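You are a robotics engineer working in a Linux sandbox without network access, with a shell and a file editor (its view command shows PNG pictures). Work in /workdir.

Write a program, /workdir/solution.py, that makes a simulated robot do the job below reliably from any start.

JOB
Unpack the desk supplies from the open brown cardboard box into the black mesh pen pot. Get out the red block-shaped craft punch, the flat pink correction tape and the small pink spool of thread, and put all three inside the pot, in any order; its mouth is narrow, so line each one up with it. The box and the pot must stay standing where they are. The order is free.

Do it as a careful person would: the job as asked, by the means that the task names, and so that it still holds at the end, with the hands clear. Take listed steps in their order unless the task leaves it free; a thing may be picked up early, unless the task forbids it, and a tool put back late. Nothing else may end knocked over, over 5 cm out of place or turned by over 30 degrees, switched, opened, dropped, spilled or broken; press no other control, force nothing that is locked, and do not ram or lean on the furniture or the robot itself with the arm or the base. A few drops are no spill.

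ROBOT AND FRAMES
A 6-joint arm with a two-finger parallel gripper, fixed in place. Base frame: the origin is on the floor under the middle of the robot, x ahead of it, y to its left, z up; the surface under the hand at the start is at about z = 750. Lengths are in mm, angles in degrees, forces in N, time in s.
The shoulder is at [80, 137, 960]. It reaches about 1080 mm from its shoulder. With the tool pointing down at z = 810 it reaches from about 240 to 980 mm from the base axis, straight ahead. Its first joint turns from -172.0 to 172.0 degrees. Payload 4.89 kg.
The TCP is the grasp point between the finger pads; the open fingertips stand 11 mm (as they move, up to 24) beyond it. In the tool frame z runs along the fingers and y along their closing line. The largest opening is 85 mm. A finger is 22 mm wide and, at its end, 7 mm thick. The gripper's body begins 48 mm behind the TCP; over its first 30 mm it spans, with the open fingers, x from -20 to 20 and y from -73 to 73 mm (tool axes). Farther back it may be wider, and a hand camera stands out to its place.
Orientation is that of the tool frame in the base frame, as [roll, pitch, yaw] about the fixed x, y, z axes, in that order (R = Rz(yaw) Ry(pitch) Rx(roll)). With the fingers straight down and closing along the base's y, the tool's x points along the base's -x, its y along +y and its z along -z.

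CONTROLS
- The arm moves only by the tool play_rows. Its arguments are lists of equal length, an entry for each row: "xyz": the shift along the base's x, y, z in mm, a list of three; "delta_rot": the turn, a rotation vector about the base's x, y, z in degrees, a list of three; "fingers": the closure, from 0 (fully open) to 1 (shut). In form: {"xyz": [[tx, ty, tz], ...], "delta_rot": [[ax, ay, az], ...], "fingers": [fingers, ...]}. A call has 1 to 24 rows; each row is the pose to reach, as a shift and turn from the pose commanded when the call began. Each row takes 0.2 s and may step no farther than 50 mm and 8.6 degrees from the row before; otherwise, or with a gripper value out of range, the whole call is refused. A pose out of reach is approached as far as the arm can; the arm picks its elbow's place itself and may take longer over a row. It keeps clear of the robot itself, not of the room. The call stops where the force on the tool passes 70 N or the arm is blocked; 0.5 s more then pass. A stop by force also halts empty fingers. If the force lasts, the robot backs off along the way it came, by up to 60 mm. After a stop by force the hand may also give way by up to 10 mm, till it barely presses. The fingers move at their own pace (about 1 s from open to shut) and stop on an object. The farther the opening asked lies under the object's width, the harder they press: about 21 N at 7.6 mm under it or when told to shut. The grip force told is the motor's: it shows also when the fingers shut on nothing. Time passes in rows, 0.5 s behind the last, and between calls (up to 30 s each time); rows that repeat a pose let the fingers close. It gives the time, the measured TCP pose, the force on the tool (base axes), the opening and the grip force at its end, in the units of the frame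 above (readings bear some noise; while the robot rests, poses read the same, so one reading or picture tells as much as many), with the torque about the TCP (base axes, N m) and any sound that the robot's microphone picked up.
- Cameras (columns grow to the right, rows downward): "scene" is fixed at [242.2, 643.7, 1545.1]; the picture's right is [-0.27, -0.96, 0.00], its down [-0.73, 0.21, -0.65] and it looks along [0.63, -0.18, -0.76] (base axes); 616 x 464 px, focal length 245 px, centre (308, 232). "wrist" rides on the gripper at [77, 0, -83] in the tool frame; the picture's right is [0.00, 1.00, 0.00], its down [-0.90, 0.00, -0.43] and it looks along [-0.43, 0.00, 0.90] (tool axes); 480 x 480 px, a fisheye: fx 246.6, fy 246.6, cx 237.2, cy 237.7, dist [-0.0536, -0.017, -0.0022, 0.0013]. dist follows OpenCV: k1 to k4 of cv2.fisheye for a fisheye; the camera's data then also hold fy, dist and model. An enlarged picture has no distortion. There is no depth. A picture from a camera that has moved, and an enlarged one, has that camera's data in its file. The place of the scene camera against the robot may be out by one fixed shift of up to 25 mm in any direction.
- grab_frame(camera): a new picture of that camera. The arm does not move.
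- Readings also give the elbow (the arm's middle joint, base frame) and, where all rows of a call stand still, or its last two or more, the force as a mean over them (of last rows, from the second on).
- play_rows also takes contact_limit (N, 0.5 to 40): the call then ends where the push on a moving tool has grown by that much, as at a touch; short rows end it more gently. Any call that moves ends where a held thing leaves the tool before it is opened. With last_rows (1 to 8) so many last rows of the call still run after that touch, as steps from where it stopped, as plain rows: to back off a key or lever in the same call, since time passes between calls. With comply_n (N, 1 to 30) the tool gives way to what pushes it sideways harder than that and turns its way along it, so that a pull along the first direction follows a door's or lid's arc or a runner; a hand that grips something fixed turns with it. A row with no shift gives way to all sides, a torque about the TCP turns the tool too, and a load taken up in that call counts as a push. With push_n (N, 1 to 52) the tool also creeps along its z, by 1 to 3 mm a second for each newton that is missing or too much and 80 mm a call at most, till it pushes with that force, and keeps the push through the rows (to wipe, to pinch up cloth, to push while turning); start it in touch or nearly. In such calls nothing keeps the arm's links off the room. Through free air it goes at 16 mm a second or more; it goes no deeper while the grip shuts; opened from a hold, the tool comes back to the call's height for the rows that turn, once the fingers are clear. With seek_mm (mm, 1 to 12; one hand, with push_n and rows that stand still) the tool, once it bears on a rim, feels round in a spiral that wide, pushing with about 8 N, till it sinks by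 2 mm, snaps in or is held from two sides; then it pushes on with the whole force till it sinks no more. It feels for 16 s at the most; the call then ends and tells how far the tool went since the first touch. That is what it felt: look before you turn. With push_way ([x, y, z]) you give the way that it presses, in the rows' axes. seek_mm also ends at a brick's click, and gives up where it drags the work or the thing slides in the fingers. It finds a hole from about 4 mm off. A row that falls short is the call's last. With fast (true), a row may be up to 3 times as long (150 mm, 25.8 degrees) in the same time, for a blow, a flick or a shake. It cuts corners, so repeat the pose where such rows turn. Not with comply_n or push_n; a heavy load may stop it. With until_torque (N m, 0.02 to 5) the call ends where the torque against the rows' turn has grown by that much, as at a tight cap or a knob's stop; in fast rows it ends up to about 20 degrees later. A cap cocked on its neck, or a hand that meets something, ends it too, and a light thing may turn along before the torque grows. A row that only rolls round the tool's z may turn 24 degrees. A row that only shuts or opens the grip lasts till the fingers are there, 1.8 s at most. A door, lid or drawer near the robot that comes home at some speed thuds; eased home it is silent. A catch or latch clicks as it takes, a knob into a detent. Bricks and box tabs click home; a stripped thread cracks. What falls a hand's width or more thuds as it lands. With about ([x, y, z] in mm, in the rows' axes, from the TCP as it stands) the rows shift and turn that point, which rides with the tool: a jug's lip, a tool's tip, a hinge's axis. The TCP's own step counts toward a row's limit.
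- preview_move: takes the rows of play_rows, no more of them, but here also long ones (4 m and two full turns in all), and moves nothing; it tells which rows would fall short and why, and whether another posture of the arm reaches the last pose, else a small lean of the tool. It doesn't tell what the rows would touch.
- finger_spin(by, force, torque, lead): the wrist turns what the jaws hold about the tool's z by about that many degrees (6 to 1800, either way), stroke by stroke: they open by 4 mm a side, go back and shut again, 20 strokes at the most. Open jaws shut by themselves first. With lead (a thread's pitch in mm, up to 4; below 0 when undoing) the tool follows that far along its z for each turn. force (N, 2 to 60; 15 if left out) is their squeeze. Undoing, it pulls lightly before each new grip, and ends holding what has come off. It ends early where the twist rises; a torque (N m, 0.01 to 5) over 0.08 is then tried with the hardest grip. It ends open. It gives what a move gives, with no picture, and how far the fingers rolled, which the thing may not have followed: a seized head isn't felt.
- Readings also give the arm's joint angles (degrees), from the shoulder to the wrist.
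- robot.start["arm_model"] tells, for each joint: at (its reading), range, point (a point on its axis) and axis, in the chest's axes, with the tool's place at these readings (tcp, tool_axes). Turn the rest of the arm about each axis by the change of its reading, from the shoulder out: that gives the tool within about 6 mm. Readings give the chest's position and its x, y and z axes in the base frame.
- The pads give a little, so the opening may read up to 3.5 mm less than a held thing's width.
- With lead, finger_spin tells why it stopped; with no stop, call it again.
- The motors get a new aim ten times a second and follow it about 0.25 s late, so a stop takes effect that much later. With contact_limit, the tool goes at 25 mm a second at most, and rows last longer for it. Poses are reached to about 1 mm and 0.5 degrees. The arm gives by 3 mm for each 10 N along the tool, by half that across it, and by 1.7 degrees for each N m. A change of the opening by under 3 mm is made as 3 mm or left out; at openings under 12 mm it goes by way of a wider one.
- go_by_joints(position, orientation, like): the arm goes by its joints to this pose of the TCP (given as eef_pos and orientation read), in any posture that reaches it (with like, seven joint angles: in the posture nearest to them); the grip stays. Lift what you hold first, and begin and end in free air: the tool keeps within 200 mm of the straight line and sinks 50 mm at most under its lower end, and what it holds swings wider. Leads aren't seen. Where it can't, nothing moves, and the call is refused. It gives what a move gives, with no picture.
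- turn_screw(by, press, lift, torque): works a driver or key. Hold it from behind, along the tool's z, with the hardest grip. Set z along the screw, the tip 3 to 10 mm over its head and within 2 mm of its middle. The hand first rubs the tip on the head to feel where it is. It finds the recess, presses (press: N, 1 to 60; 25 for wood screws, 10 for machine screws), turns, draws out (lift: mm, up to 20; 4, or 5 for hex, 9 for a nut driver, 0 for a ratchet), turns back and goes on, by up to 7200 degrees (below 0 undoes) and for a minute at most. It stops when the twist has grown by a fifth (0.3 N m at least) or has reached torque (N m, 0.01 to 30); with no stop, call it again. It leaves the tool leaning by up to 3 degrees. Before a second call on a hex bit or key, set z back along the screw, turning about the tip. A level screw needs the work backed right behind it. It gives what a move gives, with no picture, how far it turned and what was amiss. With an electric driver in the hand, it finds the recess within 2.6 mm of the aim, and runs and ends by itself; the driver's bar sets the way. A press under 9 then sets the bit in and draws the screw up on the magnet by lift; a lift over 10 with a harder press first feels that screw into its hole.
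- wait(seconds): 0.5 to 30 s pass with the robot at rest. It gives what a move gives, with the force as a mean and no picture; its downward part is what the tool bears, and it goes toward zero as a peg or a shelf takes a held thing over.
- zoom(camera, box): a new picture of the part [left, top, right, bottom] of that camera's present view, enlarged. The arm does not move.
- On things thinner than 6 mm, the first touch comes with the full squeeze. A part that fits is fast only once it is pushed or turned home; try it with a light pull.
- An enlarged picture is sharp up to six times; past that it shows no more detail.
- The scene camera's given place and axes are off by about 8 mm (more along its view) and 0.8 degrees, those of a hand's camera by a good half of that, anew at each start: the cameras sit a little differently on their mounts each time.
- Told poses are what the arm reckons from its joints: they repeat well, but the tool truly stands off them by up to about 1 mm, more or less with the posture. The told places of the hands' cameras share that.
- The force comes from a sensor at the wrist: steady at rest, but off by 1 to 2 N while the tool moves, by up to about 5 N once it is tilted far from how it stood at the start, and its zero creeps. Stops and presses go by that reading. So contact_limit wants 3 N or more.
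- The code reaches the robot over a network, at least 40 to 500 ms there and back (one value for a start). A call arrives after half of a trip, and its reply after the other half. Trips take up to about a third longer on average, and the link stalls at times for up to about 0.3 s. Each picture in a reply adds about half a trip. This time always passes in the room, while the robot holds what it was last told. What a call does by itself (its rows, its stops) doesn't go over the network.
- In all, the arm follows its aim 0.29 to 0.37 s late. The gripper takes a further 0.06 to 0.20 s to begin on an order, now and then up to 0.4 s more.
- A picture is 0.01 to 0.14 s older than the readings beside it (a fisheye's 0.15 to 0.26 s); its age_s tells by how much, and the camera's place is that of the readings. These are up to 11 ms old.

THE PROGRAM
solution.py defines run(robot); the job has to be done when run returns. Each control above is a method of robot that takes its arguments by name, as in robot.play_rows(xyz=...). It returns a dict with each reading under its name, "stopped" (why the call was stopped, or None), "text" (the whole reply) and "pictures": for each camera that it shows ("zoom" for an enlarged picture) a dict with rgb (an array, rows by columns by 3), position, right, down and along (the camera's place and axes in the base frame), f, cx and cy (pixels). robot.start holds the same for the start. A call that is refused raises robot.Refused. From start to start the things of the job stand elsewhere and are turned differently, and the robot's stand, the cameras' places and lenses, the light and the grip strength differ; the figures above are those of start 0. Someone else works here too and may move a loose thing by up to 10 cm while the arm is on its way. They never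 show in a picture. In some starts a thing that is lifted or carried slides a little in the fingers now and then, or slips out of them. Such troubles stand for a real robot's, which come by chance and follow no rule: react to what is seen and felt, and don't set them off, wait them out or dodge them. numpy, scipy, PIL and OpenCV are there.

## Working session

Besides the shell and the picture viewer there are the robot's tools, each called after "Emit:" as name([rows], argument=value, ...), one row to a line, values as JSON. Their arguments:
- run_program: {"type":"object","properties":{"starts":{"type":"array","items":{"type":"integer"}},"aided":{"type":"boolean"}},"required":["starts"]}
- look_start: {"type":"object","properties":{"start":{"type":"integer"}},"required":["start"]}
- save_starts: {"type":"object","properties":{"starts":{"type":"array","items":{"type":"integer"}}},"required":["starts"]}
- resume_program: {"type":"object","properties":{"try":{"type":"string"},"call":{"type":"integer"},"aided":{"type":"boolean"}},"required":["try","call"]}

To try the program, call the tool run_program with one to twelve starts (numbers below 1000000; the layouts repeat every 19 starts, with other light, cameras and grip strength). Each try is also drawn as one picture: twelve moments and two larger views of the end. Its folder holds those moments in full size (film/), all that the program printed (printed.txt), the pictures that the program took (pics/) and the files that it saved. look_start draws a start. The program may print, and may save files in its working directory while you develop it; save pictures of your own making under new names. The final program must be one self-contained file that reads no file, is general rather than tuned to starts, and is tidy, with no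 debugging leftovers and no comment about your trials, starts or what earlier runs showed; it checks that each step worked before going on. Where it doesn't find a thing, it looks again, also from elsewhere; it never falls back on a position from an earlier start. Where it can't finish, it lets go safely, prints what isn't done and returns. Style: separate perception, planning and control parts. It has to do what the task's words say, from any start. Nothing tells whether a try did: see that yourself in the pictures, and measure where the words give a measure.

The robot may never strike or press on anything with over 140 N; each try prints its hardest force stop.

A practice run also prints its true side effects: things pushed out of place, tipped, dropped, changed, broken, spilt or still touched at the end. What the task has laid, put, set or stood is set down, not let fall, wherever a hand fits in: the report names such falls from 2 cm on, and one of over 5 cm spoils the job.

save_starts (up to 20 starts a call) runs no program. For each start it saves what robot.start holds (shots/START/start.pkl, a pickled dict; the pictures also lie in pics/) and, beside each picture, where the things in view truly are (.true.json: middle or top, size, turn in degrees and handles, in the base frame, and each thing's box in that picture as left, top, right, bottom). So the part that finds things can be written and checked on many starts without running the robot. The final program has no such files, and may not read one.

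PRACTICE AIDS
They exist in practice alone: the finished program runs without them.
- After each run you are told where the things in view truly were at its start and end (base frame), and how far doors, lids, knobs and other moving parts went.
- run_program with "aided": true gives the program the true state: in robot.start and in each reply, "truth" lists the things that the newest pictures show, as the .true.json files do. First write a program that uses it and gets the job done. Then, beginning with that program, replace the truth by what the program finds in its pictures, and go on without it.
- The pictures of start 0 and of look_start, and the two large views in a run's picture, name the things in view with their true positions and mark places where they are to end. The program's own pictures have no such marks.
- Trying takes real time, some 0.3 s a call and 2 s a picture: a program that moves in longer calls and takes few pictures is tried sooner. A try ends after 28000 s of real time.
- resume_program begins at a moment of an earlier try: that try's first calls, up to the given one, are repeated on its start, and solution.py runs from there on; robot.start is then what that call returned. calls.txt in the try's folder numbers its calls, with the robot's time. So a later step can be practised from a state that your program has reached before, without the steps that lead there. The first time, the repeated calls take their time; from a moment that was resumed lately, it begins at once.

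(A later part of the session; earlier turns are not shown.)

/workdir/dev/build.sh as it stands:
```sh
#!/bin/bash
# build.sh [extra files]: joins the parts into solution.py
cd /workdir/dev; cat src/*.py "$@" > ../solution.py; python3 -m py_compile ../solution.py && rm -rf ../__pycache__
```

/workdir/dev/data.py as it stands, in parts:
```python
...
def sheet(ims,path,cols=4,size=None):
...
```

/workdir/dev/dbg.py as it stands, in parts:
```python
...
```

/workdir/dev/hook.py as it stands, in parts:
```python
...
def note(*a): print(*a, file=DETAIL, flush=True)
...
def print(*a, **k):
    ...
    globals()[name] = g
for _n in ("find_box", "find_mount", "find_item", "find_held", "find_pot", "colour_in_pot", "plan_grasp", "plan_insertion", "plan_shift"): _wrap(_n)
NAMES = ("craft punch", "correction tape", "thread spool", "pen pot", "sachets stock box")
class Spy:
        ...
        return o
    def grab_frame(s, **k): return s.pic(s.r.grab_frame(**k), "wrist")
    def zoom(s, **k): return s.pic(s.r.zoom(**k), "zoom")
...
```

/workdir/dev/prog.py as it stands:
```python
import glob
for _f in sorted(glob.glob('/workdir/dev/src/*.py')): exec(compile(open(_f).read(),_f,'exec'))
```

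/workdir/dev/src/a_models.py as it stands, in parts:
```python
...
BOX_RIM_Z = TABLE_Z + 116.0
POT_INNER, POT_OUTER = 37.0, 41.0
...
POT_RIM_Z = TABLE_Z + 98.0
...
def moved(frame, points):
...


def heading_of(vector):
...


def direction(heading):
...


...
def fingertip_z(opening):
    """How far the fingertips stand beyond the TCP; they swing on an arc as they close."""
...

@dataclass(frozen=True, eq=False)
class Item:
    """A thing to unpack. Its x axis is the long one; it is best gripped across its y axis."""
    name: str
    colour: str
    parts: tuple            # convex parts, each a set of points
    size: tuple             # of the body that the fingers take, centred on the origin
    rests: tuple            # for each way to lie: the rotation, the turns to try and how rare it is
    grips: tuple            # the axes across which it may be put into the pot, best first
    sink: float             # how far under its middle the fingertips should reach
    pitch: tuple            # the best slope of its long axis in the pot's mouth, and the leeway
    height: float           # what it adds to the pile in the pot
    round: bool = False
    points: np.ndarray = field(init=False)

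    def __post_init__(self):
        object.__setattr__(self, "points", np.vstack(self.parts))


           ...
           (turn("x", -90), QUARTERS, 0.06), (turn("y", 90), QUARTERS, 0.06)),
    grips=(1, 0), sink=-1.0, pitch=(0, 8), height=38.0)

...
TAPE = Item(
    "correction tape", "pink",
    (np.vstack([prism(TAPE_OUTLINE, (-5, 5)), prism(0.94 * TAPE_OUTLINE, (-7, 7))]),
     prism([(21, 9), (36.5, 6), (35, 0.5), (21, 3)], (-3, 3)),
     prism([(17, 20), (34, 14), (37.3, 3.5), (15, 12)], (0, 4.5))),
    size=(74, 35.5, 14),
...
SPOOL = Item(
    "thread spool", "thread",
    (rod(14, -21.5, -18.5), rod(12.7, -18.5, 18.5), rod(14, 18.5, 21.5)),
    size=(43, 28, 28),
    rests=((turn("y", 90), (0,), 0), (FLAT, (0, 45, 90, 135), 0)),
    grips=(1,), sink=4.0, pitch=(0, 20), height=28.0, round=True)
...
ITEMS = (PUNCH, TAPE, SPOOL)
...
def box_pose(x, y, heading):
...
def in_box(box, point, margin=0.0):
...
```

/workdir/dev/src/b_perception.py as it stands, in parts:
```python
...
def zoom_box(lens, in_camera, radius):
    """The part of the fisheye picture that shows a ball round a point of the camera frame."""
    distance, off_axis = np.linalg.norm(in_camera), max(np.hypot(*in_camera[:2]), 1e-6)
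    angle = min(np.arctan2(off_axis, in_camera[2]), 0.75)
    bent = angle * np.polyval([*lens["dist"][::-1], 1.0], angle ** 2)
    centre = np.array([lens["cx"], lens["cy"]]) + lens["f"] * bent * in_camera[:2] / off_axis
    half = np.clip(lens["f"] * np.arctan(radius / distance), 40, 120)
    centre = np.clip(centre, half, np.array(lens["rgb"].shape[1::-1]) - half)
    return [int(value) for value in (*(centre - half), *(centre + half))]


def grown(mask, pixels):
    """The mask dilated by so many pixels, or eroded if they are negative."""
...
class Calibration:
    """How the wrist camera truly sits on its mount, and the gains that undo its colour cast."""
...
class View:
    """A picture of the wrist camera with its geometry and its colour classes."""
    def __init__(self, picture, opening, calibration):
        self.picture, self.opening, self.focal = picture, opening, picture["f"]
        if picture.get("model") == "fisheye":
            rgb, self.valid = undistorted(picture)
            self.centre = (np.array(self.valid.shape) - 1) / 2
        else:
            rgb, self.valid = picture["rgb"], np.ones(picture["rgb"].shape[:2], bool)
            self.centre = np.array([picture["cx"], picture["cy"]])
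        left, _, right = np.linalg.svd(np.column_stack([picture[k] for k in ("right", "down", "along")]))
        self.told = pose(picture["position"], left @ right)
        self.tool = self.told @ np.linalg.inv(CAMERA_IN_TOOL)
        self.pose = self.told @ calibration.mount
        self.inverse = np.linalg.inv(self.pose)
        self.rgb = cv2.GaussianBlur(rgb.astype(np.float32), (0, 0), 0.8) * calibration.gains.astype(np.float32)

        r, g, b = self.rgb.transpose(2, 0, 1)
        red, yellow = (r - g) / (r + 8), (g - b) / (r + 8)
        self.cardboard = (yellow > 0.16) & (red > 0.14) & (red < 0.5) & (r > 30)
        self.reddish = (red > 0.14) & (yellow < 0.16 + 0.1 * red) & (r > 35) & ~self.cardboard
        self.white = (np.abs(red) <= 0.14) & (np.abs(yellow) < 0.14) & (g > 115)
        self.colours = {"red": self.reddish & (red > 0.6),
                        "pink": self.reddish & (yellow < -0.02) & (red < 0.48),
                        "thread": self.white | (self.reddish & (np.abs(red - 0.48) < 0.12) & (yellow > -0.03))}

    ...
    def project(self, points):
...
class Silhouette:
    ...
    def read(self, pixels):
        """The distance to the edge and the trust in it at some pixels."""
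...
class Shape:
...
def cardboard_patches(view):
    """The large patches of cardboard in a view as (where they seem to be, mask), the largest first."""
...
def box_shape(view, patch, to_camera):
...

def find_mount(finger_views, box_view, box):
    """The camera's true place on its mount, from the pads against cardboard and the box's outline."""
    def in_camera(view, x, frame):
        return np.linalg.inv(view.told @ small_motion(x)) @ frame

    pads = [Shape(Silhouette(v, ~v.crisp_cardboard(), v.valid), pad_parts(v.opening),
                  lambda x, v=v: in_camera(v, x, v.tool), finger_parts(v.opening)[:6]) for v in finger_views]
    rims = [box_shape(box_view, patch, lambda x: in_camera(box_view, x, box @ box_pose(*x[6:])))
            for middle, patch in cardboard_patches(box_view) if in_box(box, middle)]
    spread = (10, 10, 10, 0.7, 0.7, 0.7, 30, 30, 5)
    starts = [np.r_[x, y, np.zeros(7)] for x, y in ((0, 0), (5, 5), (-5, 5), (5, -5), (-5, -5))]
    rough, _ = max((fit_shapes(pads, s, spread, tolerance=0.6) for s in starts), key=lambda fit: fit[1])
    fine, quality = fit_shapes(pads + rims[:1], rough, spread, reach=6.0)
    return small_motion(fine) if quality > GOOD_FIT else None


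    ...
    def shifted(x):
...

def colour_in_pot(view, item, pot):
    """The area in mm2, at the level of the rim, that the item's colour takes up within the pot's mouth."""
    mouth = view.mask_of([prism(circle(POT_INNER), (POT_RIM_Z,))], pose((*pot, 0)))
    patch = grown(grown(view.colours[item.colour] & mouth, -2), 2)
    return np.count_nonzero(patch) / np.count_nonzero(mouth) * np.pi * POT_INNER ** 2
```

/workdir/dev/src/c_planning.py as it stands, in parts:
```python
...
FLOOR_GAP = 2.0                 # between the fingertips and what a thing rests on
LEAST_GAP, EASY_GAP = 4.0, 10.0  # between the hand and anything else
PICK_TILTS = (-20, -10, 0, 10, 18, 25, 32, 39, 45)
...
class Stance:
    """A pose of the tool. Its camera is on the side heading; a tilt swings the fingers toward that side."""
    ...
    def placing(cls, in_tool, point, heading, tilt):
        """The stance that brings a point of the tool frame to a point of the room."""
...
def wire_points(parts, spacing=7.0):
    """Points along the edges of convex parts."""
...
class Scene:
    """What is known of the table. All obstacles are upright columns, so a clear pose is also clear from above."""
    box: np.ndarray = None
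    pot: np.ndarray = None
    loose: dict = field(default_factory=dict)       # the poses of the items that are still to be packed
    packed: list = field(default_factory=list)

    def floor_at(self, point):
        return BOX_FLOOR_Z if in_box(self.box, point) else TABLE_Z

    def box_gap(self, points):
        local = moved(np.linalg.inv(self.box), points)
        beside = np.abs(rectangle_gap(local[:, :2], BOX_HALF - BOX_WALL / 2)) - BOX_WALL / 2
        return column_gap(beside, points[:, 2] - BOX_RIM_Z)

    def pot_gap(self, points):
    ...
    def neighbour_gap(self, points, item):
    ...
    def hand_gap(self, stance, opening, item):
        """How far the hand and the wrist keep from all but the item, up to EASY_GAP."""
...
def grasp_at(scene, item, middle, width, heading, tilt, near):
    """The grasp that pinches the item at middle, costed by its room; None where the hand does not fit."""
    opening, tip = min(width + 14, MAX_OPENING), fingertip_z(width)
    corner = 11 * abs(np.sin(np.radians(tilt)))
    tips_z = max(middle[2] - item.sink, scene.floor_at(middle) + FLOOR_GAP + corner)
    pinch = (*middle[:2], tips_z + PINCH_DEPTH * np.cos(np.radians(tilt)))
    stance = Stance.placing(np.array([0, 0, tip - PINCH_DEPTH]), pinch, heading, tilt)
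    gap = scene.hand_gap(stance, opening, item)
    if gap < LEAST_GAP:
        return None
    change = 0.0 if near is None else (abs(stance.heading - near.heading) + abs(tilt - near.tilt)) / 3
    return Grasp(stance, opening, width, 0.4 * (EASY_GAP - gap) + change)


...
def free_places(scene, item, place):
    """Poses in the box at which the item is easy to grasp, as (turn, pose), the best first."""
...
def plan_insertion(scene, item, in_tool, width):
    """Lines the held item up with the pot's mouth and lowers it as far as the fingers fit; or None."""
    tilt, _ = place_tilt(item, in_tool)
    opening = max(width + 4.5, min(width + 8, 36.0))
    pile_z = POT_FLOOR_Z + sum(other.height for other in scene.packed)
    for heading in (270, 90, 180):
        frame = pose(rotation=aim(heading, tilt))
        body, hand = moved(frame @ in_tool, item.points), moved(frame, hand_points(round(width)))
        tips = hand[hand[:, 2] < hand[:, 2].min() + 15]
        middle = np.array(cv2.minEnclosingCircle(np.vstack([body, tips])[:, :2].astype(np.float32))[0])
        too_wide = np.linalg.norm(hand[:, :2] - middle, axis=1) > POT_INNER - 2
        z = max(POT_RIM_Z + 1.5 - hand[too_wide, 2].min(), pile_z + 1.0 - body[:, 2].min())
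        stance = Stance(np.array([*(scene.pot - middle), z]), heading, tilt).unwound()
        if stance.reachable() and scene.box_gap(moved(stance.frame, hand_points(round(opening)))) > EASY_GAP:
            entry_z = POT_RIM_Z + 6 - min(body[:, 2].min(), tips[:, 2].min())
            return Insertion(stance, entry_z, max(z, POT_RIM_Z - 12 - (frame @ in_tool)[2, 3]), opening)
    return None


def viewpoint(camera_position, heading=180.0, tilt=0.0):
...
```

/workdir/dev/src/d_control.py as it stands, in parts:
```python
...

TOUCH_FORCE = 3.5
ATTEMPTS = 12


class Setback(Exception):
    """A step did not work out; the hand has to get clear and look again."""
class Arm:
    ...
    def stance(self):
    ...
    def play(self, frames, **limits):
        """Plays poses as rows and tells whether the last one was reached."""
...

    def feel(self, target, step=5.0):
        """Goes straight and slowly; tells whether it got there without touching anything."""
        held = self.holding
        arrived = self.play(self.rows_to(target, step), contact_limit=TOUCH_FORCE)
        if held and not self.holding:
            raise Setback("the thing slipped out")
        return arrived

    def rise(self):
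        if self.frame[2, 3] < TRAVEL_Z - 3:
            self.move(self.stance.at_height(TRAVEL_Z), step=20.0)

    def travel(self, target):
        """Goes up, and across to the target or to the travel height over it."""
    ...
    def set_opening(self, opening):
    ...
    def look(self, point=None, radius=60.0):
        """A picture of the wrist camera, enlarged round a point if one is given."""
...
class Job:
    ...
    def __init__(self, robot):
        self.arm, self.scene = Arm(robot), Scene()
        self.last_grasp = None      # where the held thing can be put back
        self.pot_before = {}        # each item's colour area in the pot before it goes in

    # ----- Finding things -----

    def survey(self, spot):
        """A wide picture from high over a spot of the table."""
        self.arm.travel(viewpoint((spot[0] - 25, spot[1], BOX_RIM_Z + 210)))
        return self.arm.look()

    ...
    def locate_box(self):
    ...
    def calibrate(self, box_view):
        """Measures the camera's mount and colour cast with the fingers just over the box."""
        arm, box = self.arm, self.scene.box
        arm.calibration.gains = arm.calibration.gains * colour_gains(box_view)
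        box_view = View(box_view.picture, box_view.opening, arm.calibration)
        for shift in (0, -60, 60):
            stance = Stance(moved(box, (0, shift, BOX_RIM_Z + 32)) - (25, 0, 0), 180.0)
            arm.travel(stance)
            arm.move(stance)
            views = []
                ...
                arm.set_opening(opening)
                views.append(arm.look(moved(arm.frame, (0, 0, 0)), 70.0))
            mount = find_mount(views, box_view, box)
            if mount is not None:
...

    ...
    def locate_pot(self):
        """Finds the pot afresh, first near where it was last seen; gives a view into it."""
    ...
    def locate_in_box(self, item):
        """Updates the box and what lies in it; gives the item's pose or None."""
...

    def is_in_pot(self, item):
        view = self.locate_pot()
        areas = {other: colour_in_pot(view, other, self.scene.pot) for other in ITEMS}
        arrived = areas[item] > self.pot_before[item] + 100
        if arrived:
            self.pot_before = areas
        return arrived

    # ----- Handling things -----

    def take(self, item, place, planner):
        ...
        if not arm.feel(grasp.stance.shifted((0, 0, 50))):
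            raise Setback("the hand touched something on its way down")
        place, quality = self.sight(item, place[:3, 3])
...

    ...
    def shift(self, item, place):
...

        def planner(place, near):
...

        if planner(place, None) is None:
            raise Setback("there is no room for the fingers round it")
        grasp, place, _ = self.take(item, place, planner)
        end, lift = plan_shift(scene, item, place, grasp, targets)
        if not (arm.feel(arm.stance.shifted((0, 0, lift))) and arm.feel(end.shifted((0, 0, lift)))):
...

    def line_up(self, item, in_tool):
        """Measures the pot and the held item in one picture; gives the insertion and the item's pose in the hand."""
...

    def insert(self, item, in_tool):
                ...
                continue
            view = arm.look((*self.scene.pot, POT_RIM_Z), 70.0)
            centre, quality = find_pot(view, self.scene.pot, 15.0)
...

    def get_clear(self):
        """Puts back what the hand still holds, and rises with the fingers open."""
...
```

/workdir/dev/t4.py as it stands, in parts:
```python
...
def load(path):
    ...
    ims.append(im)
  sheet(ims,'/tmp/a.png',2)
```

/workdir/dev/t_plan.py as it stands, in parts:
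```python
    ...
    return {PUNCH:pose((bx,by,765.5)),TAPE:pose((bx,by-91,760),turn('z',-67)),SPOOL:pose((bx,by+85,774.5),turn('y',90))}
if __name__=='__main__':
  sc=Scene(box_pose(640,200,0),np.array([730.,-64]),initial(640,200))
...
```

```bash
cd /workdir && cut -c1-230 runs/009_start1/detail.txt
```

```text
1 t1.6 run/set_opening [503.8, 304.7, 1086.6] w85.3 F[-0.2, -0.5, -0.2]  
3 PIC survey<locate_box f247 punch [640, 200, 765] y-90 t0 |  tape [640, 110, 760] y-90 t0 | spool [640, 285, 774] y-90 t0 | n pot [660, -354, 799] y-150 t0 | k box [640, 200, 808] y0 t0
    find_box -> <[643.3, 200.0, 0.0] h0 xz0.00 zz1.00>
6 t11.0 calibrate/set_opening [618.0, 200.3, 898.2] w85.3 F[0.2, 0.0, 0.6]  
7 PIC calibrate<run f295 punch [640, 200, 765] y-90 t0 |  tape [640, 110, 760] y-90 t0 | spool [640, 285, 774] y-90 t0 | n pot [660, -354, 799] y-150 t0 | k box [640, 200, 808] y0 t0
8 t14.1 calibrate/set_opening [618.0, 200.4, 898.2] w40.0 F[-0.1, -0.1, 0.3]  
9 PIC calibrate<run f295 punch [640, 200, 765] y-90 t0 |  tape [640, 110, 760] y-90 t0 | spool [640, 285, 774] y-90 t0 | n pot [660, -354, 799] y-150 t0 | k box [640, 200, 808] y0 t0
    find_mount -> <[-2.9, -2.0, -4.8] h0 xz0.01 zz1.00>
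12 PIC survey<locate_pot f247 punch [640, 200, 765] y-90 t0 |  tape [640, 110, 760] y-90 t0 | spool [640, 285, 774] y-90 t0 | n pot [660, -354, 799] y-150 t0
    find_pot -> ([661.1, -354.7], 0.72)
14 PIC over_pot<locate_pot f503 punch [640, 200, 765] y-90 t0 | spool [640, 285, 774] y-90 t0 | n pot [660, -354, 799] y-150 t0
    find_pot -> ([660.9, -352.4], 0.81)
    colour_in_pot punch -> 0.00
    colour_in_pot  tape -> 0.00
    colour_in_pot spool -> 0.00
16 PIC survey<locate_in_box f247 punch [640, 200, 765] y-90 t0 |  tape [640, 110, 760] y-90 t0 | spool [640, 285, 774] y-90 t0 | n pot [660, -354, 799] y-150 t0 | k box [640, 200, 808] y0 t0
    find_box -> <[642.6, 198.3, 0.0] h-0 xz0.00 zz1.00>
    find_item punch -> (<[643.3, 198.8, 765.5] h-180 xz0.00 zz1.00>, 0.71)
    find_item  tape -> (<[641.7, 107.2, 760.0] h-68 xz0.00 zz1.00>, 0.58)
    find_item spool -> (<[643.0, 283.2, 774.5] h70 xz-1.00 zz0.00>, 0.73)
17 PIC sight<locate_in_box f1032 punch [640, 200, 765] y-90 t0 |  tape [640, 110, 760] y-90 t0 | spool [640, 285, 774] y-90 t0 | n pot [660, -354, 799] y-150 t0 | k box [640, 200, 808] y0 t0
    find_item punch -> (<[643.7, 199.2, 765.5] h-0 xz0.00 zz1.00>, 0.77)
    plan_grasp punch -> G[S[646.5, 199.2, 789.5] h180 t10 w34 c0.5]
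    plan_grasp punch -> G[S[646.5, 199.2, 789.5] h180 t10 w34 c0.5]
18 t35.3 take/set_opening [694.5, 199.7, 993.2] w48.1 F[-0.1, 0.2, 0.5]  
20 t42.3 take/feel [646.4, 199.2, 839.2] w48.1 F[-0.2, -0.4, 1.3]  
21 t43.8 take/feel [646.5, 199.2, 839.5] w48.1 F[-0.1, -0.7, 1.1]  
22 PIC sight<take f684 punch [640, 200, 765] y-90 t0 |  tape [640, 110, 760] y-90 t0 | spool [640, 285, 774] y-90 t0 | n pot [660, -354, 799] y-150 t0 | k box [640, 200, 808] y0 t0
    find_item punch -> (<[642.1, 199.8, 765.5] h0 xz0.00 zz1.00>, 0.83)
    plan_grasp punch -> G[S[645.0, 199.8, 789.5] h180 t10 w34 c0.6]
23 t46.8 take/feel [644.5, 199.7, 830.2] w48.1 F[0.5, -1.3, 0.8]  
24 t50.5 take/feel [644.3, 199.7, 789.4] w48.1 F[0.1, 0.4, 1.1]  
25 PIC take<pack f452 punch [704, 184, 765] y-90 t0 |  tape [640, 110, 760] y-90 t0 | spool [640, 285, 774] y-90 t0 | n pot [660, -354, 799] y-150 t0 | k box [640, 200, 808] y0 t0
## The craft punch: it is no longer between the fingers.
27 t56.6 get_clear/set_opening [643.9, 199.3, 935.8] w85.3 F[0.3, -0.3, 1.1]  
29 PIC survey<locate_in_box f247 punch [704, 184, 765] y-90 t0 |  tape [640, 110, 760] y-90 t0 | spool [640, 285, 774] y-90 t0 | n pot [660, -354, 799] y-150 t0 | k box [640, 200, 808] y0 t0
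    find_box -> <[642.2, 198.0, 0.0] h-0 xz0.00 zz1.00>
    find_item punch -> (<[708.4, 181.8, 765.5] h1 xz0.00 zz1.00>, 0.56)
    find_item  tape -> (<[641.7, 106.8, 760.0] h-68 xz0.00 zz1.00>, 0.56)
    find_item spool -> (<[642.5, 283.5, 774.5] h76 xz-1.00 zz0.00>, 0.75)
30 PIC sight<locate_in_box f1234 punch [704, 184, 765] y-90 t0 |  tape [640, 110, 760] y-90 t0 | spool [640, 285, 774] y-90 t0 | n pot [660, -354, 799] y-150 t0 | k box [640, 200, 808] y0 t0
    find_item punch -> (<[707.5, 183.2, 765.5] h2 xz0.00 zz1.00>, 0.74)
    plan_grasp punch -> G[S[704.6, 183.1, 789.5] h182 t-10 w34 c1.6]
    plan_grasp punch -> G[S[704.6, 183.1, 789.5] h182 t-10 w34 c1.6]
31 t63.4 take/set_opening [694.2, 198.0, 992.6] w48.1 F[0.1, -0.8, 0.3]  
33 t70.2 take/feel [704.5, 182.9, 839.6] w48.1 F[0.5, -0.5, -0.6]  
34 t71.7 take/feel [704.6, 182.9, 839.8] w48.1 F[0.2, 0.1, -0.3]  
35 PIC sight<take f653 punch [704, 184, 765] y-90 t0 |  tape [640, 110, 760] y-90 t0 | spool [640, 285, 774] y-90 t0 | n pot [660, -354, 799] y-150 t0 | k box [640, 200, 808] y0 t0
    find_item punch -> (<[705.2, 184.2, 765.5] h-1 xz0.00 zz1.00>, 0.66)
    plan_grasp punch -> G[S[702.3, 184.2, 789.5] h179 t-10 w34 c2.3]
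36 t74.6 take/feel [701.6, 183.9, 829.3] w48.1 F[-0.3, -0.1, -0.6]  
37 t78.3 take/feel [702.1, 183.8, 789.0] w48.1 F[0.2, -0.3, 0.2]  
38 PIC take<pack f451 punch [704, 184, 765] y-90 t0 |  tape [640, 110, 760] y-90 t0 | spool [640, 285, 774] y-90 t0 | n pot [660, -354, 799] y-150 t0 | k box [640, 200, 808] y0 t0
39 t81.2 take/set_opening [702.1, 183.8, 789.1] w34.0 F[0.3, -0.5, 0.0]  
42 PIC line_up<insert f441 punch [661, -289, 922] y0 t22 |  tape [640, 110, 760] y-90 t0 | spool [640, 285, 774] y-90 t0 | n pot [660, -354, 799] y-150 t0
    find_held punch -> (<[3.0, 0.2, 23.4] h180 xz0.18 zz-0.98>, 0.95)
    find_pot -> ([660.9, -352.9], 0.85)
    plan_insertion punch -> I[S[660.9, -354.2, 834.9] h270 t-7 e891 i860]
44 t94.5 insert/feel [660.6, -354.5, 891.1] w34.0 F[1.0, -0.2, -0.4]  
45 t99.6 insert/feel [660.8, -354.4, 842.1] w34.0 F[0.6, -1.5, -0.7]  
46 t101.6 insert/feel [660.8, -354.2, 834.9] w34.0 F[0.6, -0.2, 0.3]  
47 PIC insert<pack f160 punch [661, -354, 811] y0 t3 |  tape [640, 110, 760] y-90 t0 | spool [640, 285, 774] y-90 t0 | n pot [660, -354, 799] y-150 t0
    find_pot -> ([660.1, -351.0], 0.52)
48 t104.4 insert/set_opening [660.8, -354.3, 835.0] w38.9 F[0.7, -0.2, 0.7]  
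52 PIC over_pot<locate_pot f503 punch [662, -355, 766] y-3 t0 |  tape [640, 110, 760] y-90 t0 | spool [640, 285, 774] y-90 t0 | n pot [661, -355, 799] y-150 t0
    find_pot -> ([661.8, -353.3], 0.83)
    colour_in_pot punch -> 761.65
    colour_in_pot  tape -> 11.54
    colour_in_pot spool -> 7.83
54 PIC survey<locate_in_box f247 punch [662, -355, 766] y-3 t0 |  tape [640, 110, 760] y-90 t0 | spool [640, 285, 774] y-90 t0 | n pot [661, -355, 799] y-150 t0 | k box [640, 200, 808] y0 t0
    find_box -> <[642.7, 199.0, 0.0] h-0 xz0.00 zz1.00>
    find_item  tape -> (<[641.9, 107.9, 760.0] h-67 xz0.00 zz1.00>, 0.59)
    find_item spool -> (<[642.6, 285.0, 774.5] h80 xz-1.00 zz0.00>, 0.74)
55 PIC sight<locate_in_box f977 punch [662, -355, 766] y-3 t0 |  tape [640, 110, 760] y-90 t0 | spool [640, 285, 774] y-90 t0 | n pot [661, -355, 799] y-150 t0 | k box [640, 200, 808] y0 t0
    find_item  tape -> (<[643.7, 108.2, 760.0] h-67 xz0.00 zz1.00>, 0.91)
    plan_grasp  tape -> G[S[641.0, 114.5, 780.7] h293 t25 w36 c0.5]
    plan_grasp  tape -> G[S[641.0, 114.5, 780.7] h293 t25 w36 c0.5]
56 t121.2 take/set_opening [693.7, 198.3, 992.8] w50.0 F[-0.4, -1.0, 0.2]  
58 t130.8 take/feel [641.0, 113.6, 840.0] w50.0 F[-1.9, 2.3, -0.1]  
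59 t132.8 take/feel [641.4, 113.6, 830.5] w50.0 F[-1.3, 2.3, 0.0]  
60 PIC sight<take f672 punch [662, -355, 766] y-3 t0 |  tape [640, 110, 760] y-90 t0 | spool [640, 285, 774] y-90 t0 | n pot [661, -355, 799] y-150 t0 | k box [640, 200, 808] y0 t0
    find_item  tape -> (<[640.4, 111.3, 760.0] h-68 xz0.00 zz1.00>, 0.85)
    plan_grasp  tape -> G[S[637.8, 117.7, 780.7] h292 t25 w36 c1.9]
61 t135.7 take/feel [637.5, 116.7, 820.9] w50.0 F[-1.5, 2.3, 0.1]  
62 t139.4 take/feel [637.1, 116.7, 780.7] w50.0 F[-1.8, 2.0, 0.2]  
63 PIC take<pack f440 punch [662, -355, 766] y-3 t0 |  tape [640, 110, 760] y-90 t0 | spool [640, 285, 774] y-90 t0 | n pot [661, -355, 799] y-150 t0 | k box [640, 200, 808] y0 t0
64 t142.4 take/set_opening [637.1, 116.7, 780.8] w34.3 F[-1.9, 1.8, 0.3]  
67 PIC line_up<insert f446 punch [662, -355, 766] y-3 t0 |  tape [660, -289, 921] y-113 t13 | spool [640, 285, 774] y-90 t0 | n pot [661, -355, 799] y-150 t0
    find_held  tape -> (<[-1.4, -0.3, 20.3] h2 xz0.44 zz-0.90>, 0.85)
    find_pot -> ([662.1, -353.2], 0.83)
    plan_insertion  tape -> I[S[659.3, -356.3, 853.6] h270 t-5 e896 i856]
69 t155.4 insert/feel [659.5, -356.5, 895.4] w34.3 F[1.5, -0.9, 0.3]  
70 t160.2 insert/feel [659.2, -356.3, 853.8] w34.3 F[1.0, -1.1, -0.3]  
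71 PIC insert<pack f306 punch [662, -355, 766] y-3 t0 |  tape [658, -352, 832] y-116 t30 | spool [640, 285, 774] y-90 t0 | n pot [661, -355, 799] y-150 t0
    find_pot -> ([661.1, -355.7], 0.53)
72 t163.0 insert/set_opening [659.2, -356.3, 853.9] w39.2 F[0.7, -0.8, 0.2]  
76 PIC over_pot<locate_pot f503 punch [662, -355, 766] y-3 t0 |  tape [657, -353, 798] y-116 t0 | spool [640, 285, 774] y-90 t0 | n pot [661, -354, 799] y-150 t0
    find_pot -> ([661.9, -353.0], 0.81)
    colour_in_pot punch -> 7.97
    colour_in_pot  tape -> 1313.21
    colour_in_pot spool -> 80.58
78 PIC survey<locate_in_box f247 punch [662, -355, 766] y-3 t0 |  tape [657, -353, 798] y-116 t0 | spool [640, 285, 774] y-90 t0 | n pot [661, -354, 799] y-150 t0 | k box [640, 200, 808] y0 t0
    find_box -> <[642.5, 198.2, 0.0] h-0 xz0.00 zz1.00>
    find_item spool -> (<[643.0, 283.5, 774.5] h82 xz-1.00 zz0.00>, 0.76)
79 PIC sight<locate_in_box f922 punch [662, -355, 766] y-3 t0 |  tape [657, -353, 798] y-116 t0 | spool [640, 285, 774] y-90 t0 | n pot [661, -354, 799] y-150 t0 | k box [640, 200, 808] y0 t0
    find_item spool -> (<[643.1, 284.6, 774.5] h73 xz-1.00 zz0.00>, 0.92)
    plan_grasp spool -> G[S[643.0, 272.6, 787.4] h90 t45 w28 c4.3]
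    plan_grasp spool -> G[S[643.0, 272.6, 787.4] h90 t45 w28 c4.3]
80 t178.7 take/set_opening [694.8, 198.9, 992.8] w42.4 F[0.2, -0.5, 0.3]  
82 t188.0 take/feel [642.6, 272.2, 837.1] w42.4 F[3.3, -4.0, 0.5]  
83 t189.4 take/feel [642.6, 272.2, 837.2] w42.4 F[3.0, -3.7, -0.1]  
84 PIC sight<take f622 punch [662, -355, 766] y-3 t0 |  tape [657, -353, 798] y-116 t0 | spool [640, 285, 774] y-90 t0 | n pot [661, -354, 799] y-150 t0 | k box [640, 200, 808] y0 t0
    find_item spool -> (<[640.1, 283.5, 774.5] h97 xz-1.00 zz0.00>, 0.90)
    plan_grasp spool -> G[S[640.1, 271.6, 787.4] h90 t45 w28 c4.3]
85 t192.2 take/feel [639.6, 272.0, 827.9] w42.4 F[3.3, -4.3, -0.1]  
86 t195.9 take/feel [639.7, 272.1, 787.9] w42.4 F[3.4, -3.9, -0.4]  
87 PIC take<pack f420 punch [662, -355, 766] y-3 t0 |  tape [657, -353, 798] y-116 t0 | spool [640, 285, 774] y-90 t0 | n pot [661, -354, 799] y-150 t0 | k box [640, 200, 808] y0 t0
88 t199.0 take/set_opening [639.7, 272.1, 788.1] w27.3 F[3.3, -3.6, 0.6]  
92 PIC line_up<insert f429 punch [662, -355, 766] y-3 t0 |  tape [657, -353, 798] y-116 t0 | spool [661, -289, 920] y90 t33 | n pot [661, -354, 799] y-150 t0
    find_held spool -> (<[-0.4, -0.1, 17.2] h-179 xz0.70 zz0.71>, 1.00)
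    find_pot -> ([662.0, -352.9], 0.78)
    plan_insertion spool -> I[S[662.0, -354.9, 847.0] h270 t-12 e894 i853]
94 t215.9 insert/feel [661.9, -354.8, 894.0] w27.3 F[0.7, -1.0, 0.8]  
95 t220.9 insert/feel [662.1, -354.6, 847.2] w27.3 F[1.2, -1.1, 0.4]  
96 t222.2 insert/feel [662.0, -354.6, 847.3] w27.3 F[1.2, -1.2, 0.1]  
97 PIC insert<pack f290 punch [662, -355, 766] y-3 t0 |  tape [657, -353, 798] y-116 t0 | spool [662, -351, 829] y91 t57 | n pot [661, -354, 799] y-150 t0
    find_pot -> ([662.5, -349.3], 0.64)
98 t225.2 insert/set_opening [662.0, -354.6, 847.3] w35.1 F[1.2, -1.2, 0.0]  
102 PIC over_pot<locate_pot f503 punch [662, -355, 766] y-3 t0 |  tape [657, -352, 798] y-116 t0 | spool [666, -365, 817] y-24 t99 | n pot [661, -354, 799] y-150 t0
    find_pot -> ([661.7, -352.9], 0.80)
    colour_in_pot punch -> 0.00
    colour_in_pot  tape -> 1372.49
    colour_in_pot spool -> 298.74
103 t235.1 get_clear/set_opening [661.0, -301.7, 937.8] w85.3 F[-0.1, 0.3, 0.1]  
## All three things are in the pot.
## calls 103 t 235.1 real 316
```

```bash
cd /workdir/dev && cat > pics.py <<'EOF'
from dbg import *
import sys
def runlog(run): return pickle.load(open(f'/workdir/runs/{run}/log.pkl','rb'))
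def view_of(e): return View(e['cam'],e['width'],Calibration(e['mount'],e['gains']))
if __name__=='__main__':
    ims=[]
    for run in sys.argv[1].split(','):
      for e in runlog(run):
        if e['kind']=='pic' and (len(sys.argv)<3 or any(k==str(e['n']) or (not k.isdigit() and k in e['tag']) for k in sys.argv[2].split(','))):
            im=e['cam']['rgb'].copy(); cv2.putText(im,f"{run[9:]}:{e['n']} {e['tag']}",(4,20),0,.6,(0,255,255),2); ims.append(im)
    n=len(ims); cols=int(sys.argv[3]) if len(sys.argv)>3 else (3 if n<=9 else 4 if n<=16 else 6)
    sheet(ims,'/tmp/a.png',cols,min(480,1560//cols))
EOF
python3 pics.py 009_start1
```

```text
(no output)
```

View /tmp/a.png

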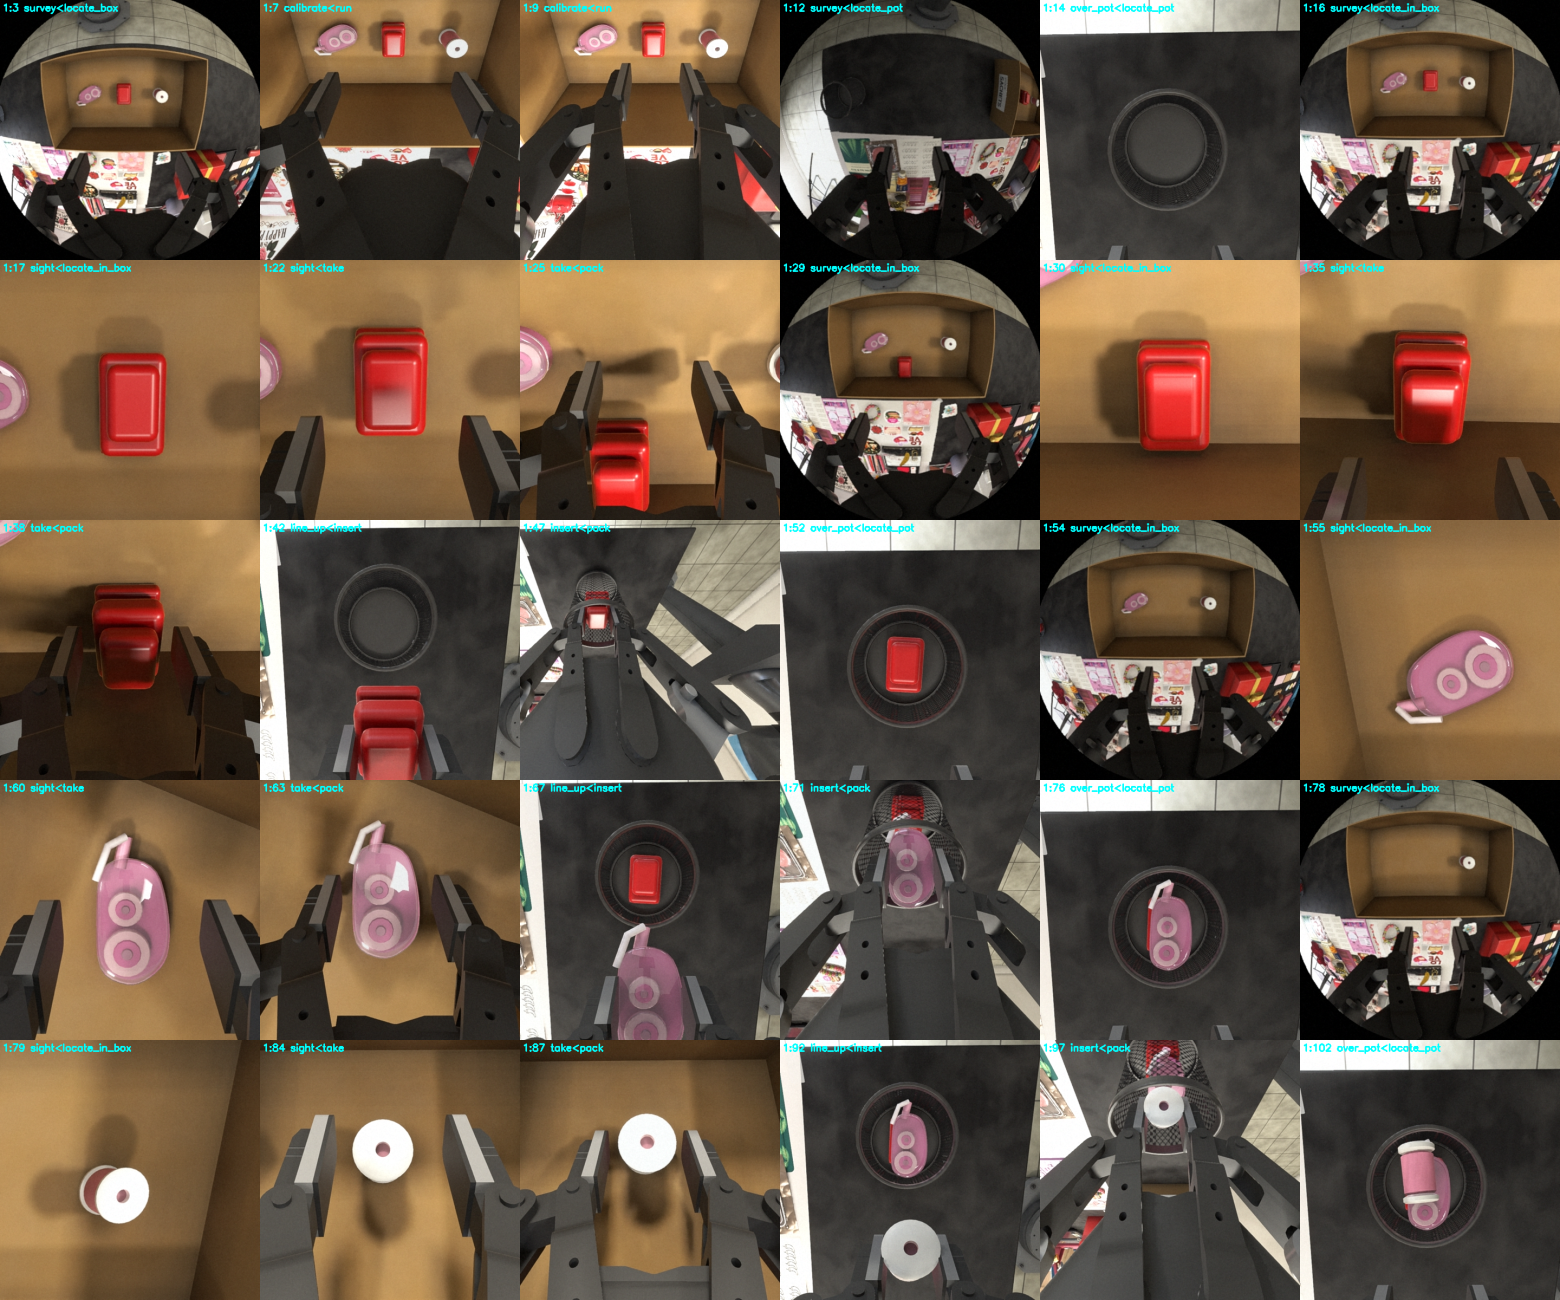

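```bash
cd /workdir/dev && python3 - <<'EOF'
def edit(p,*pairs):
    s=open(p).read()
    for a,b in pairs:
        if isinstance(a,tuple):
            i=s.index(a[0]); j=s.index(a[1],i) if a[1] else len(s); s=s[:i]+b+s[j:]
        else:
            assert a in s,a; s=s.replace(a,b)
    open(p,'w').write(s)
import inspect; open('ed.py','w').write('''def edit(p,*pairs):
    s=open(p).read()
    for a,b in pairs:
        if isinstance(a,tuple):
            i=s.index(a[0]); j=s.index(a[1],i) if a[1] else len(s); s=s[:i]+b+s[j:]
        else:
            assert a in s,a; s=s.replace(a,b)
    open(p,'w').write(s)
A,B,C,D=[f'/workdir/dev/src/{n}.py' for n in ('a_models','b_perception','c_planning','d_control')]
''')
from ed import *
edit(A,("    round: bool = False\n","    round: bool = False\n    has_button: bool = False\n"),("height=38.0)","height=38.0, has_button=True)"))
edit(B,
("    half = np.clip(lens[\"f\"] * np.arctan(radius / distance), 40, 120)\n","    half = lens[\"f\"] * np.clip(np.arctan(radius / distance), 0.17, max(0.3, 0.56 - 0.4 * angle))\n"),
('''"thread": self.white | (self.reddish & (np.abs(red - 0.48) < 0.12) & (yellow > -0.03))}''','''"thread": self.white | (self.reddish & (red > 0.3) & (red < 0.6))}'''),
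("def find_mount(finger_views, box_view, box):","def find_mount(finger_views, box_views, box):"),
('''    rims = [box_shape(box_view, patch, lambda x: in_camera(box_view, x, box @ box_pose(*x[6:])))
            for middle, patch in cardboard_patches(box_view) if in_box(box, middle)]
''','''    rims = [box_shape(v, patch, lambda x, v=v: in_camera(v, x, box @ box_pose(*x[6:])))
            for v in box_views for middle, patch in cardboard_patches(v)[:1] if in_box(box, middle)]
'''),("pads + rims[:1]","pads + rims"),
(('def colour_in_pot',None),'''def plan_view(view, layer, middle, z, half):
    """A layer of a view redrawn from straight above at the level z, a pixel to the millimetre."""
    x, y = np.mgrid[-half:half + 1, -half:half + 1]
    points = np.stack([middle[0] + x.ravel(), middle[1] + y.ravel(), np.full(x.size, z)], axis=1)
    pixels = view.project(points).reshape(*x.shape, 2).astype(np.float32)
    return cv2.remap(layer.astype(np.float32), pixels, None, cv2.INTER_LINEAR), np.hypot(x, y)


def newly_in_pot(item, before, after):
    """Compares two (view, centre) of the pot from above: the area in mm2 that has taken on the item's
    colour within the mouth, and on or beyond the rim."""
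    shades = []
    for view, pot in (before, after):
        shade, radius = plan_view(view, np.log(view.rgb + 15), pot, POT_RIM_Z, 60)
        shades.append(shade - np.median(shade[radius > POT_OUTER + 4]))
    window = np.ones((5, 5))
    change = np.maximum(shades[1] - cv2.dilate(shades[0], window), cv2.erode(shades[0], window) - shades[1])
    coloured, _ = plan_view(after[0], after[0].colours[item.colour], after[1], POT_RIM_Z, 60)
    new = (change.max(axis=2) > 0.12) & (coloured > 0.5)
    on_rim = grown(new, -1) & (np.abs(radius - POT_OUTER) < 3)
    return np.count_nonzero(new & (radius < POT_INNER)), np.count_nonzero(on_rim)
'''))
edit(C,
("LEAST_GAP, EASY_GAP = 4.0, 10.0  # between the hand and anything else","LEAST_GAP, EASY_GAP = 4.5, 10.0  # between the hand and anything else"),
("    packed: list = field(default_factory=list)\n","    packed: list = field(default_factory=list)\n    least_gap: float = LEAST_GAP                    # grows where the hand has bumped into something\n"),
("    if gap < LEAST_GAP:\n        return None\n    change","    if gap < scene.least_gap - (0 if near is None else 2):\n        return None\n    change"),
(("        tips = hand[hand","        too_wide"),'''        for depth in (32.0, 4.0):
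            entering = np.vstack([body, hand[hand[:, 2] < hand[:, 2].min() + depth]])
            middle, radius = cv2.minEnclosingCircle(entering[:, :2].astype(np.float32))
            if radius < POT_INNER - 2.2:
                break
'''),("min(body[:, 2].min(), tips[:, 2].min())","entering[:, 2].min()"),
('''@dataclass
class Insertion:''','''def plan_drag(scene, item, place, targets):
    """Where the shut fingers touch the item's top to draw it out of a corner, and where they end; or None."""
    body = moved(place, wire_points(item.parts))
    for _, target in targets:
        way = target[:3, 3] - place[:3, 3]
        way = direction(heading_of(way)) * min(np.linalg.norm(way), 60.0)
        swept = np.vstack([body + share * way for share in (0.25, 0.5, 0.75, 1.0)])
        if min(scene.neighbour_gap(swept, item), scene.box_gap(swept), scene.pot_gap(swept)) < 0:
            continue
        options = []
        for heading, tilt, back in product(range(0, 360, 10), PICK_TILTS, (0, 5, 10)):
            lowest_edge = np.array([-10.0 * np.sign(tilt), 0, fingertip_z(0)])
            touch = (*(place[:3, 3] - back * direction(heading))[:2], body[:, 2].max())
            start = Stance.placing(lowest_edge, touch, heading, tilt)
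            gap = min(scene.hand_gap(stance, 0, item) for stance in (start, start.shifted(way)))
            if gap >= LEAST_GAP:
                options.append((0.4 * (EASY_GAP - gap) + back / 8 + abs(tilt) / 40, start))
        if options:
            start = min(options, key=lambda option: option[0])[1]
            return start, way
        return None
    return None


@dataclass
class Insertion:'''))
edit(D,
("        self.pot_before = {}        # each item's colour area in the pot before it goes in\n","        self.pot_before = None      # the view into the pot, and its centre, before the next item goes in\n"),
('''    def survey(self, spot):
        """A wide picture from high over a spot of the table."""
        self.arm.travel(viewpoint((spot[0] - 25, spot[1], BOX_RIM_Z + 210)))
''','''    def survey(self, spot, heading=180.0):
        """A wide picture from high over a spot of the table."""
        self.arm.travel(viewpoint((spot[0], spot[1], BOX_RIM_Z + 210) + 25 * direction(heading), heading, 12.0))
'''),
('''        box_view = View(box_view.picture, box_view.opening, arm.calibration)
''','''        box_views = [View(box_view.picture, box_view.opening, arm.calibration)]
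        box_views += [self.survey(box[:3, 3], heading) for heading in (90.0, 270.0)]
'''),("find_mount(views, box_view, box)","find_mount(views, box_views, box)"),
("views.append(arm.look(moved(arm.frame, (0, 0, 0)), 70.0))","views.append(arm.look(moved(arm.frame, (0, 0, 10)), 70.0))"),
(("    def is_in_pot(","    # ----- Handling"),'''    def is_in_pot(self, item):
        after = self.locate_pot(), self.scene.pot
        within, on_rim = newly_in_pot(item, self.pot_before, after)
        arrived = within > 120 and on_rim < 25
        if arrived:
            self.pot_before = after
        return arrived

'''),
('''            view = self.locate_pot()
            self.pot_before = {item: colour_in_pot(view, item, self.scene.pot) for item in ITEMS}
''','''            self.pot_before = self.locate_pot(), self.scene.pot
'''),
('''            raise Setback("the hand touched something on its way down")''','''            self.scene.least_gap = min(self.scene.least_gap + 2, EASY_GAP - 1)
            raise Setback("the hand touched something on its way down")'''),
('''        if planner(place, None) is None:
            raise Setback("there is no room for the fingers round it")
''','''        if planner(place, None) is None:
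            self.drag(item, place, targets)
            return
'''),
('''    def line_up(''','''    def drag(self, item, place, targets):
        """Draws an item out of a corner with a light touch of the shut fingers on its top."""
        arm = self.arm
        plan = None if item.has_button else plan_drag(self.scene, item, place, targets)
        if plan is None:
            raise Setback("there is no room for the fingers at it")
        start, way = plan
        arm.set_opening(0)
        arm.travel(start)
        if not arm.feel(start.shifted((0, 0, 8))):
            raise Setback("the hand touched something on its way down")
        if not arm.bear_down(DRAG_FORCE, 14.0):
            raise Setback("the fingers did not find its top")
        arm.feel(arm.stance.shifted(way), limit=4 * DRAG_FORCE)
        arm.rise()

    def line_up('''),
("    def feel(self, target, step=5.0):","    def feel(self, target, step=5.0, limit=TOUCH_FORCE):"),("contact_limit=TOUCH_FORCE)","contact_limit=limit)"),
("TOUCH_FORCE = 3.5\n","TOUCH_FORCE = 3.5\nDRAG_FORCE = 3.0\n"),
('''    def rise(self):''','''    def bear_down(self, force, depth):
        """Sinks in small steps until the tool bears on something with this force; tells whether it does."""
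        unloaded = self.robot.wait(seconds=0.6)["contact_force"][2]
        for _ in range(int(depth / 0.7)):
            self.play([self.stance.shifted((0, 0, -0.7)).frame] * 3)
            if self.reading["contact_force"][2] - unloaded > force:
                return True
        return False

    def rise(self):'''),
("arm.look((*self.scene.pot, POT_RIM_Z), 70.0)","arm.look((*self.scene.pot, POT_RIM_Z) + 20 * direction(plan.stance.heading), 70.0)"),
)
edit('hook.py',('"colour_in_pot"','"newly_in_pot", "plan_drag"'),("    def grab_frame(s","    def wait(s, **k):\n        s.n += 1; o = s.r.wait(**k); note(s.n, 'wait', o['contact_force']); return o\n    def grab_frame(s"))
EOF
cat > sc_drag.py <<'EOF'
def scenario(job):
    arm, scene = job.arm, job.scene
    arm.set_opening(85); job.calibrate(job.locate_box()); scene.pot = np.array([0., -900])
    for item, goal in ((TAPE, (68, -112)), (SPOOL, (-72, 132))):
        try:
            for k in range(2):
                place = job.locate_in_box(item)
                t = place.copy(); t[:2, 3] = moved(scene.box, (*goal, 0))[:2]
                if np.linalg.norm(t[:2, 3] - place[:2, 3]) < 8: break
                job.drag(item, place, [(0, t)])
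        except Setback as e:
            print("setback", e); job.get_clear()
        try:
            place = job.locate_in_box(item)
            job.drag(item, place, free_places(scene, item, place))
            place = job.locate_in_box(item)
        except Setback as e:
            print("setback", e); job.get_clear()
EOF
./build.sh hook.py sc_drag.py
```

```text
(no output)
```

Emit:
run_program(starts=[0,4], aided=true)

```text
start 0: the program ran to its end; ended at 214 s after 125 calls; force stops 0; side effects: none; picture: runs/010_start0/film.png
truly, at the start (base frame, mm): correction tape middle [640.0, 110.0, 760.0], turned -90.0 degrees; pen pot middle [730.0, -64.0, 799.0], turned -145.0 degrees; craft punch middle [640.0, 200.0, 765.0], turned -90.0 degrees; thread spool middle [640.0, 285.0, 774.0], turned -90.0 degrees; sachets stock box middle [640.0, 200.0, 808.0], turned 0.0 degrees; punch button middle [638.0, 200.0, 785.0], slid to -0.0 (shut 0.0, open 6.0); bead bracelet middle [860.0, 76.0, 755.0], turned -90.0 degrees; reading sticker middle [868.0, 144.0, 750.0], turned -90.0 degrees; blossom note pack middle [867.0, 219.0, 751.0], turned -90.0 degrees; review notepad middle [879.0, -52.0, 752.0], turned -89.0 degrees; flower ruler middle [901.0, 24.0, 751.0], turned -89.0 degrees
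truly, at the end (base frame, mm): correction tape middle [639.0, 110.0, 760.0], turned -90.0 degrees; pen pot middle [730.0, -64.0, 799.0], turned -145.0 degrees; craft punch middle [640.0, 200.0, 765.0], turned -90.0 degrees; thread spool middle [613.0, 301.0, 767.0], turned -122.0 degrees; sachets stock box middle [640.0, 200.0, 808.0], turned 0.0 degrees; punch button middle [638.0, 200.0, 784.0], slid to -0.0 (shut 0.0, open 6.0); torn sticker middle [845.0, 322.0, 750.0], turned -78.0 degrees; blossom note pack middle [867.0, 219.0, 751.0], turned -90.0 degrees; box lid middle [885.0, 445.0, 847.0], turned -90.0 degrees; gift box middle [885.0, 445.0, 798.0], turned -90.0 degrees; reading sticker middle [868.0, 144.0, 750.0], turned -90.0 degrees; coffee sticker middle [927.0, 220.0, 751.0], turned -90.0 degrees; library card sticker middle [927.0, 139.0, 750.0], turned -90.0 degrees; love sticker middle [978.0, 218.0, 750.0], turned -90.0 degrees; ink pad middle [890.0, 564.0, 757.0], turned 0.0 degrees; bouquet sticker middle [926.0, 84.0, 750.0], turned -90.0 degrees
truly, parts that move: punch button slides from 0 (shut) to 6 (open) mm: -0 at the start, -0 to -0 on the way, -0 at the end
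setback there is no room for the fingers at it
setback the fingers did not find its top
calls 125 t 213.8 real 283

start 4: the program ran to its end; ended at 192 s after 104 calls; force stops 0; side effects: none; picture: runs/010_start4/film.png
truly, at the start (base frame, mm): correction tape middle [590.0, 110.0, 760.0], turned -90.0 degrees; pen pot middle [492.0, -283.0, 799.0], turned 87.0 degrees; craft punch middle [590.0, 200.0, 765.0], turned -90.0 degrees; thread spool middle [590.0, 285.0, 774.0], turned -90.0 degrees; sachets stock box middle [590.0, 200.0, 808.0], turned 0.0 degrees; punch button middle [588.0, 200.0, 785.0], slid to -0.0 (shut 0.0, open 6.0); bead bracelet middle [810.0, 76.0, 755.0], turned -90.0 degrees; reading sticker middle [818.0, 144.0, 750.0], turned -90.0 degrees; blossom note pack middle [817.0, 219.0, 751.0], turned -90.0 degrees; flower ruler middle [851.0, 24.0, 751.0], turned -89.0 degrees; review notepad middle [829.0, -52.0, 752.0], turned -89.0 degrees
truly, at the end (base frame, mm): correction tape middle [589.0, 112.0, 760.0], turned -90.0 degrees; pen pot middle [492.0, -283.0, 799.0], turned 87.0 degrees; craft punch middle [590.0, 200.0, 765.0], turned -90.0 degrees; thread spool middle [561.0, 302.0, 767.0], turned -123.0 degrees; sachets stock box middle [590.0, 200.0, 808.0], turned 0.0 degrees; punch button middle [588.0, 200.0, 784.0], slid to -0.0 (shut 0.0, open 6.0); torn sticker middle [795.0, 322.0, 750.0], turned -78.0 degrees; blossom note pack middle [817.0, 219.0, 751.0], turned -90.0 degrees; box lid middle [835.0, 445.0, 847.0], turned -90.0 degrees; gift box middle [835.0, 445.0, 798.0], turned -90.0 degrees; reading sticker middle [818.0, 144.0, 750.0], turned -90.0 degrees; coffee sticker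 middle [877.0, 220.0, 751.0], turned -90.0 degrees; bead bracelet middle [810.0, 76.0, 755.0], turned -90.0 degrees; library card sticker middle [877.0, 139.0, 750.0], turned -90.0 degrees; love sticker middle [928.0, 218.0, 750.0], turned -90.0 degrees; ink pad middle [840.0, 564.0, 757.0], turned 0.0 degrees
truly, parts that move: punch button slides from 0 (shut) to 6 (open) mm: -0 at the start, -0 to -0 on the way, -0 at the end
setback there is no room for the fingers at it
setback there is no room for the fingers at it
setback the fingers did not find its top
calls 104 t 191.7 real 258
```

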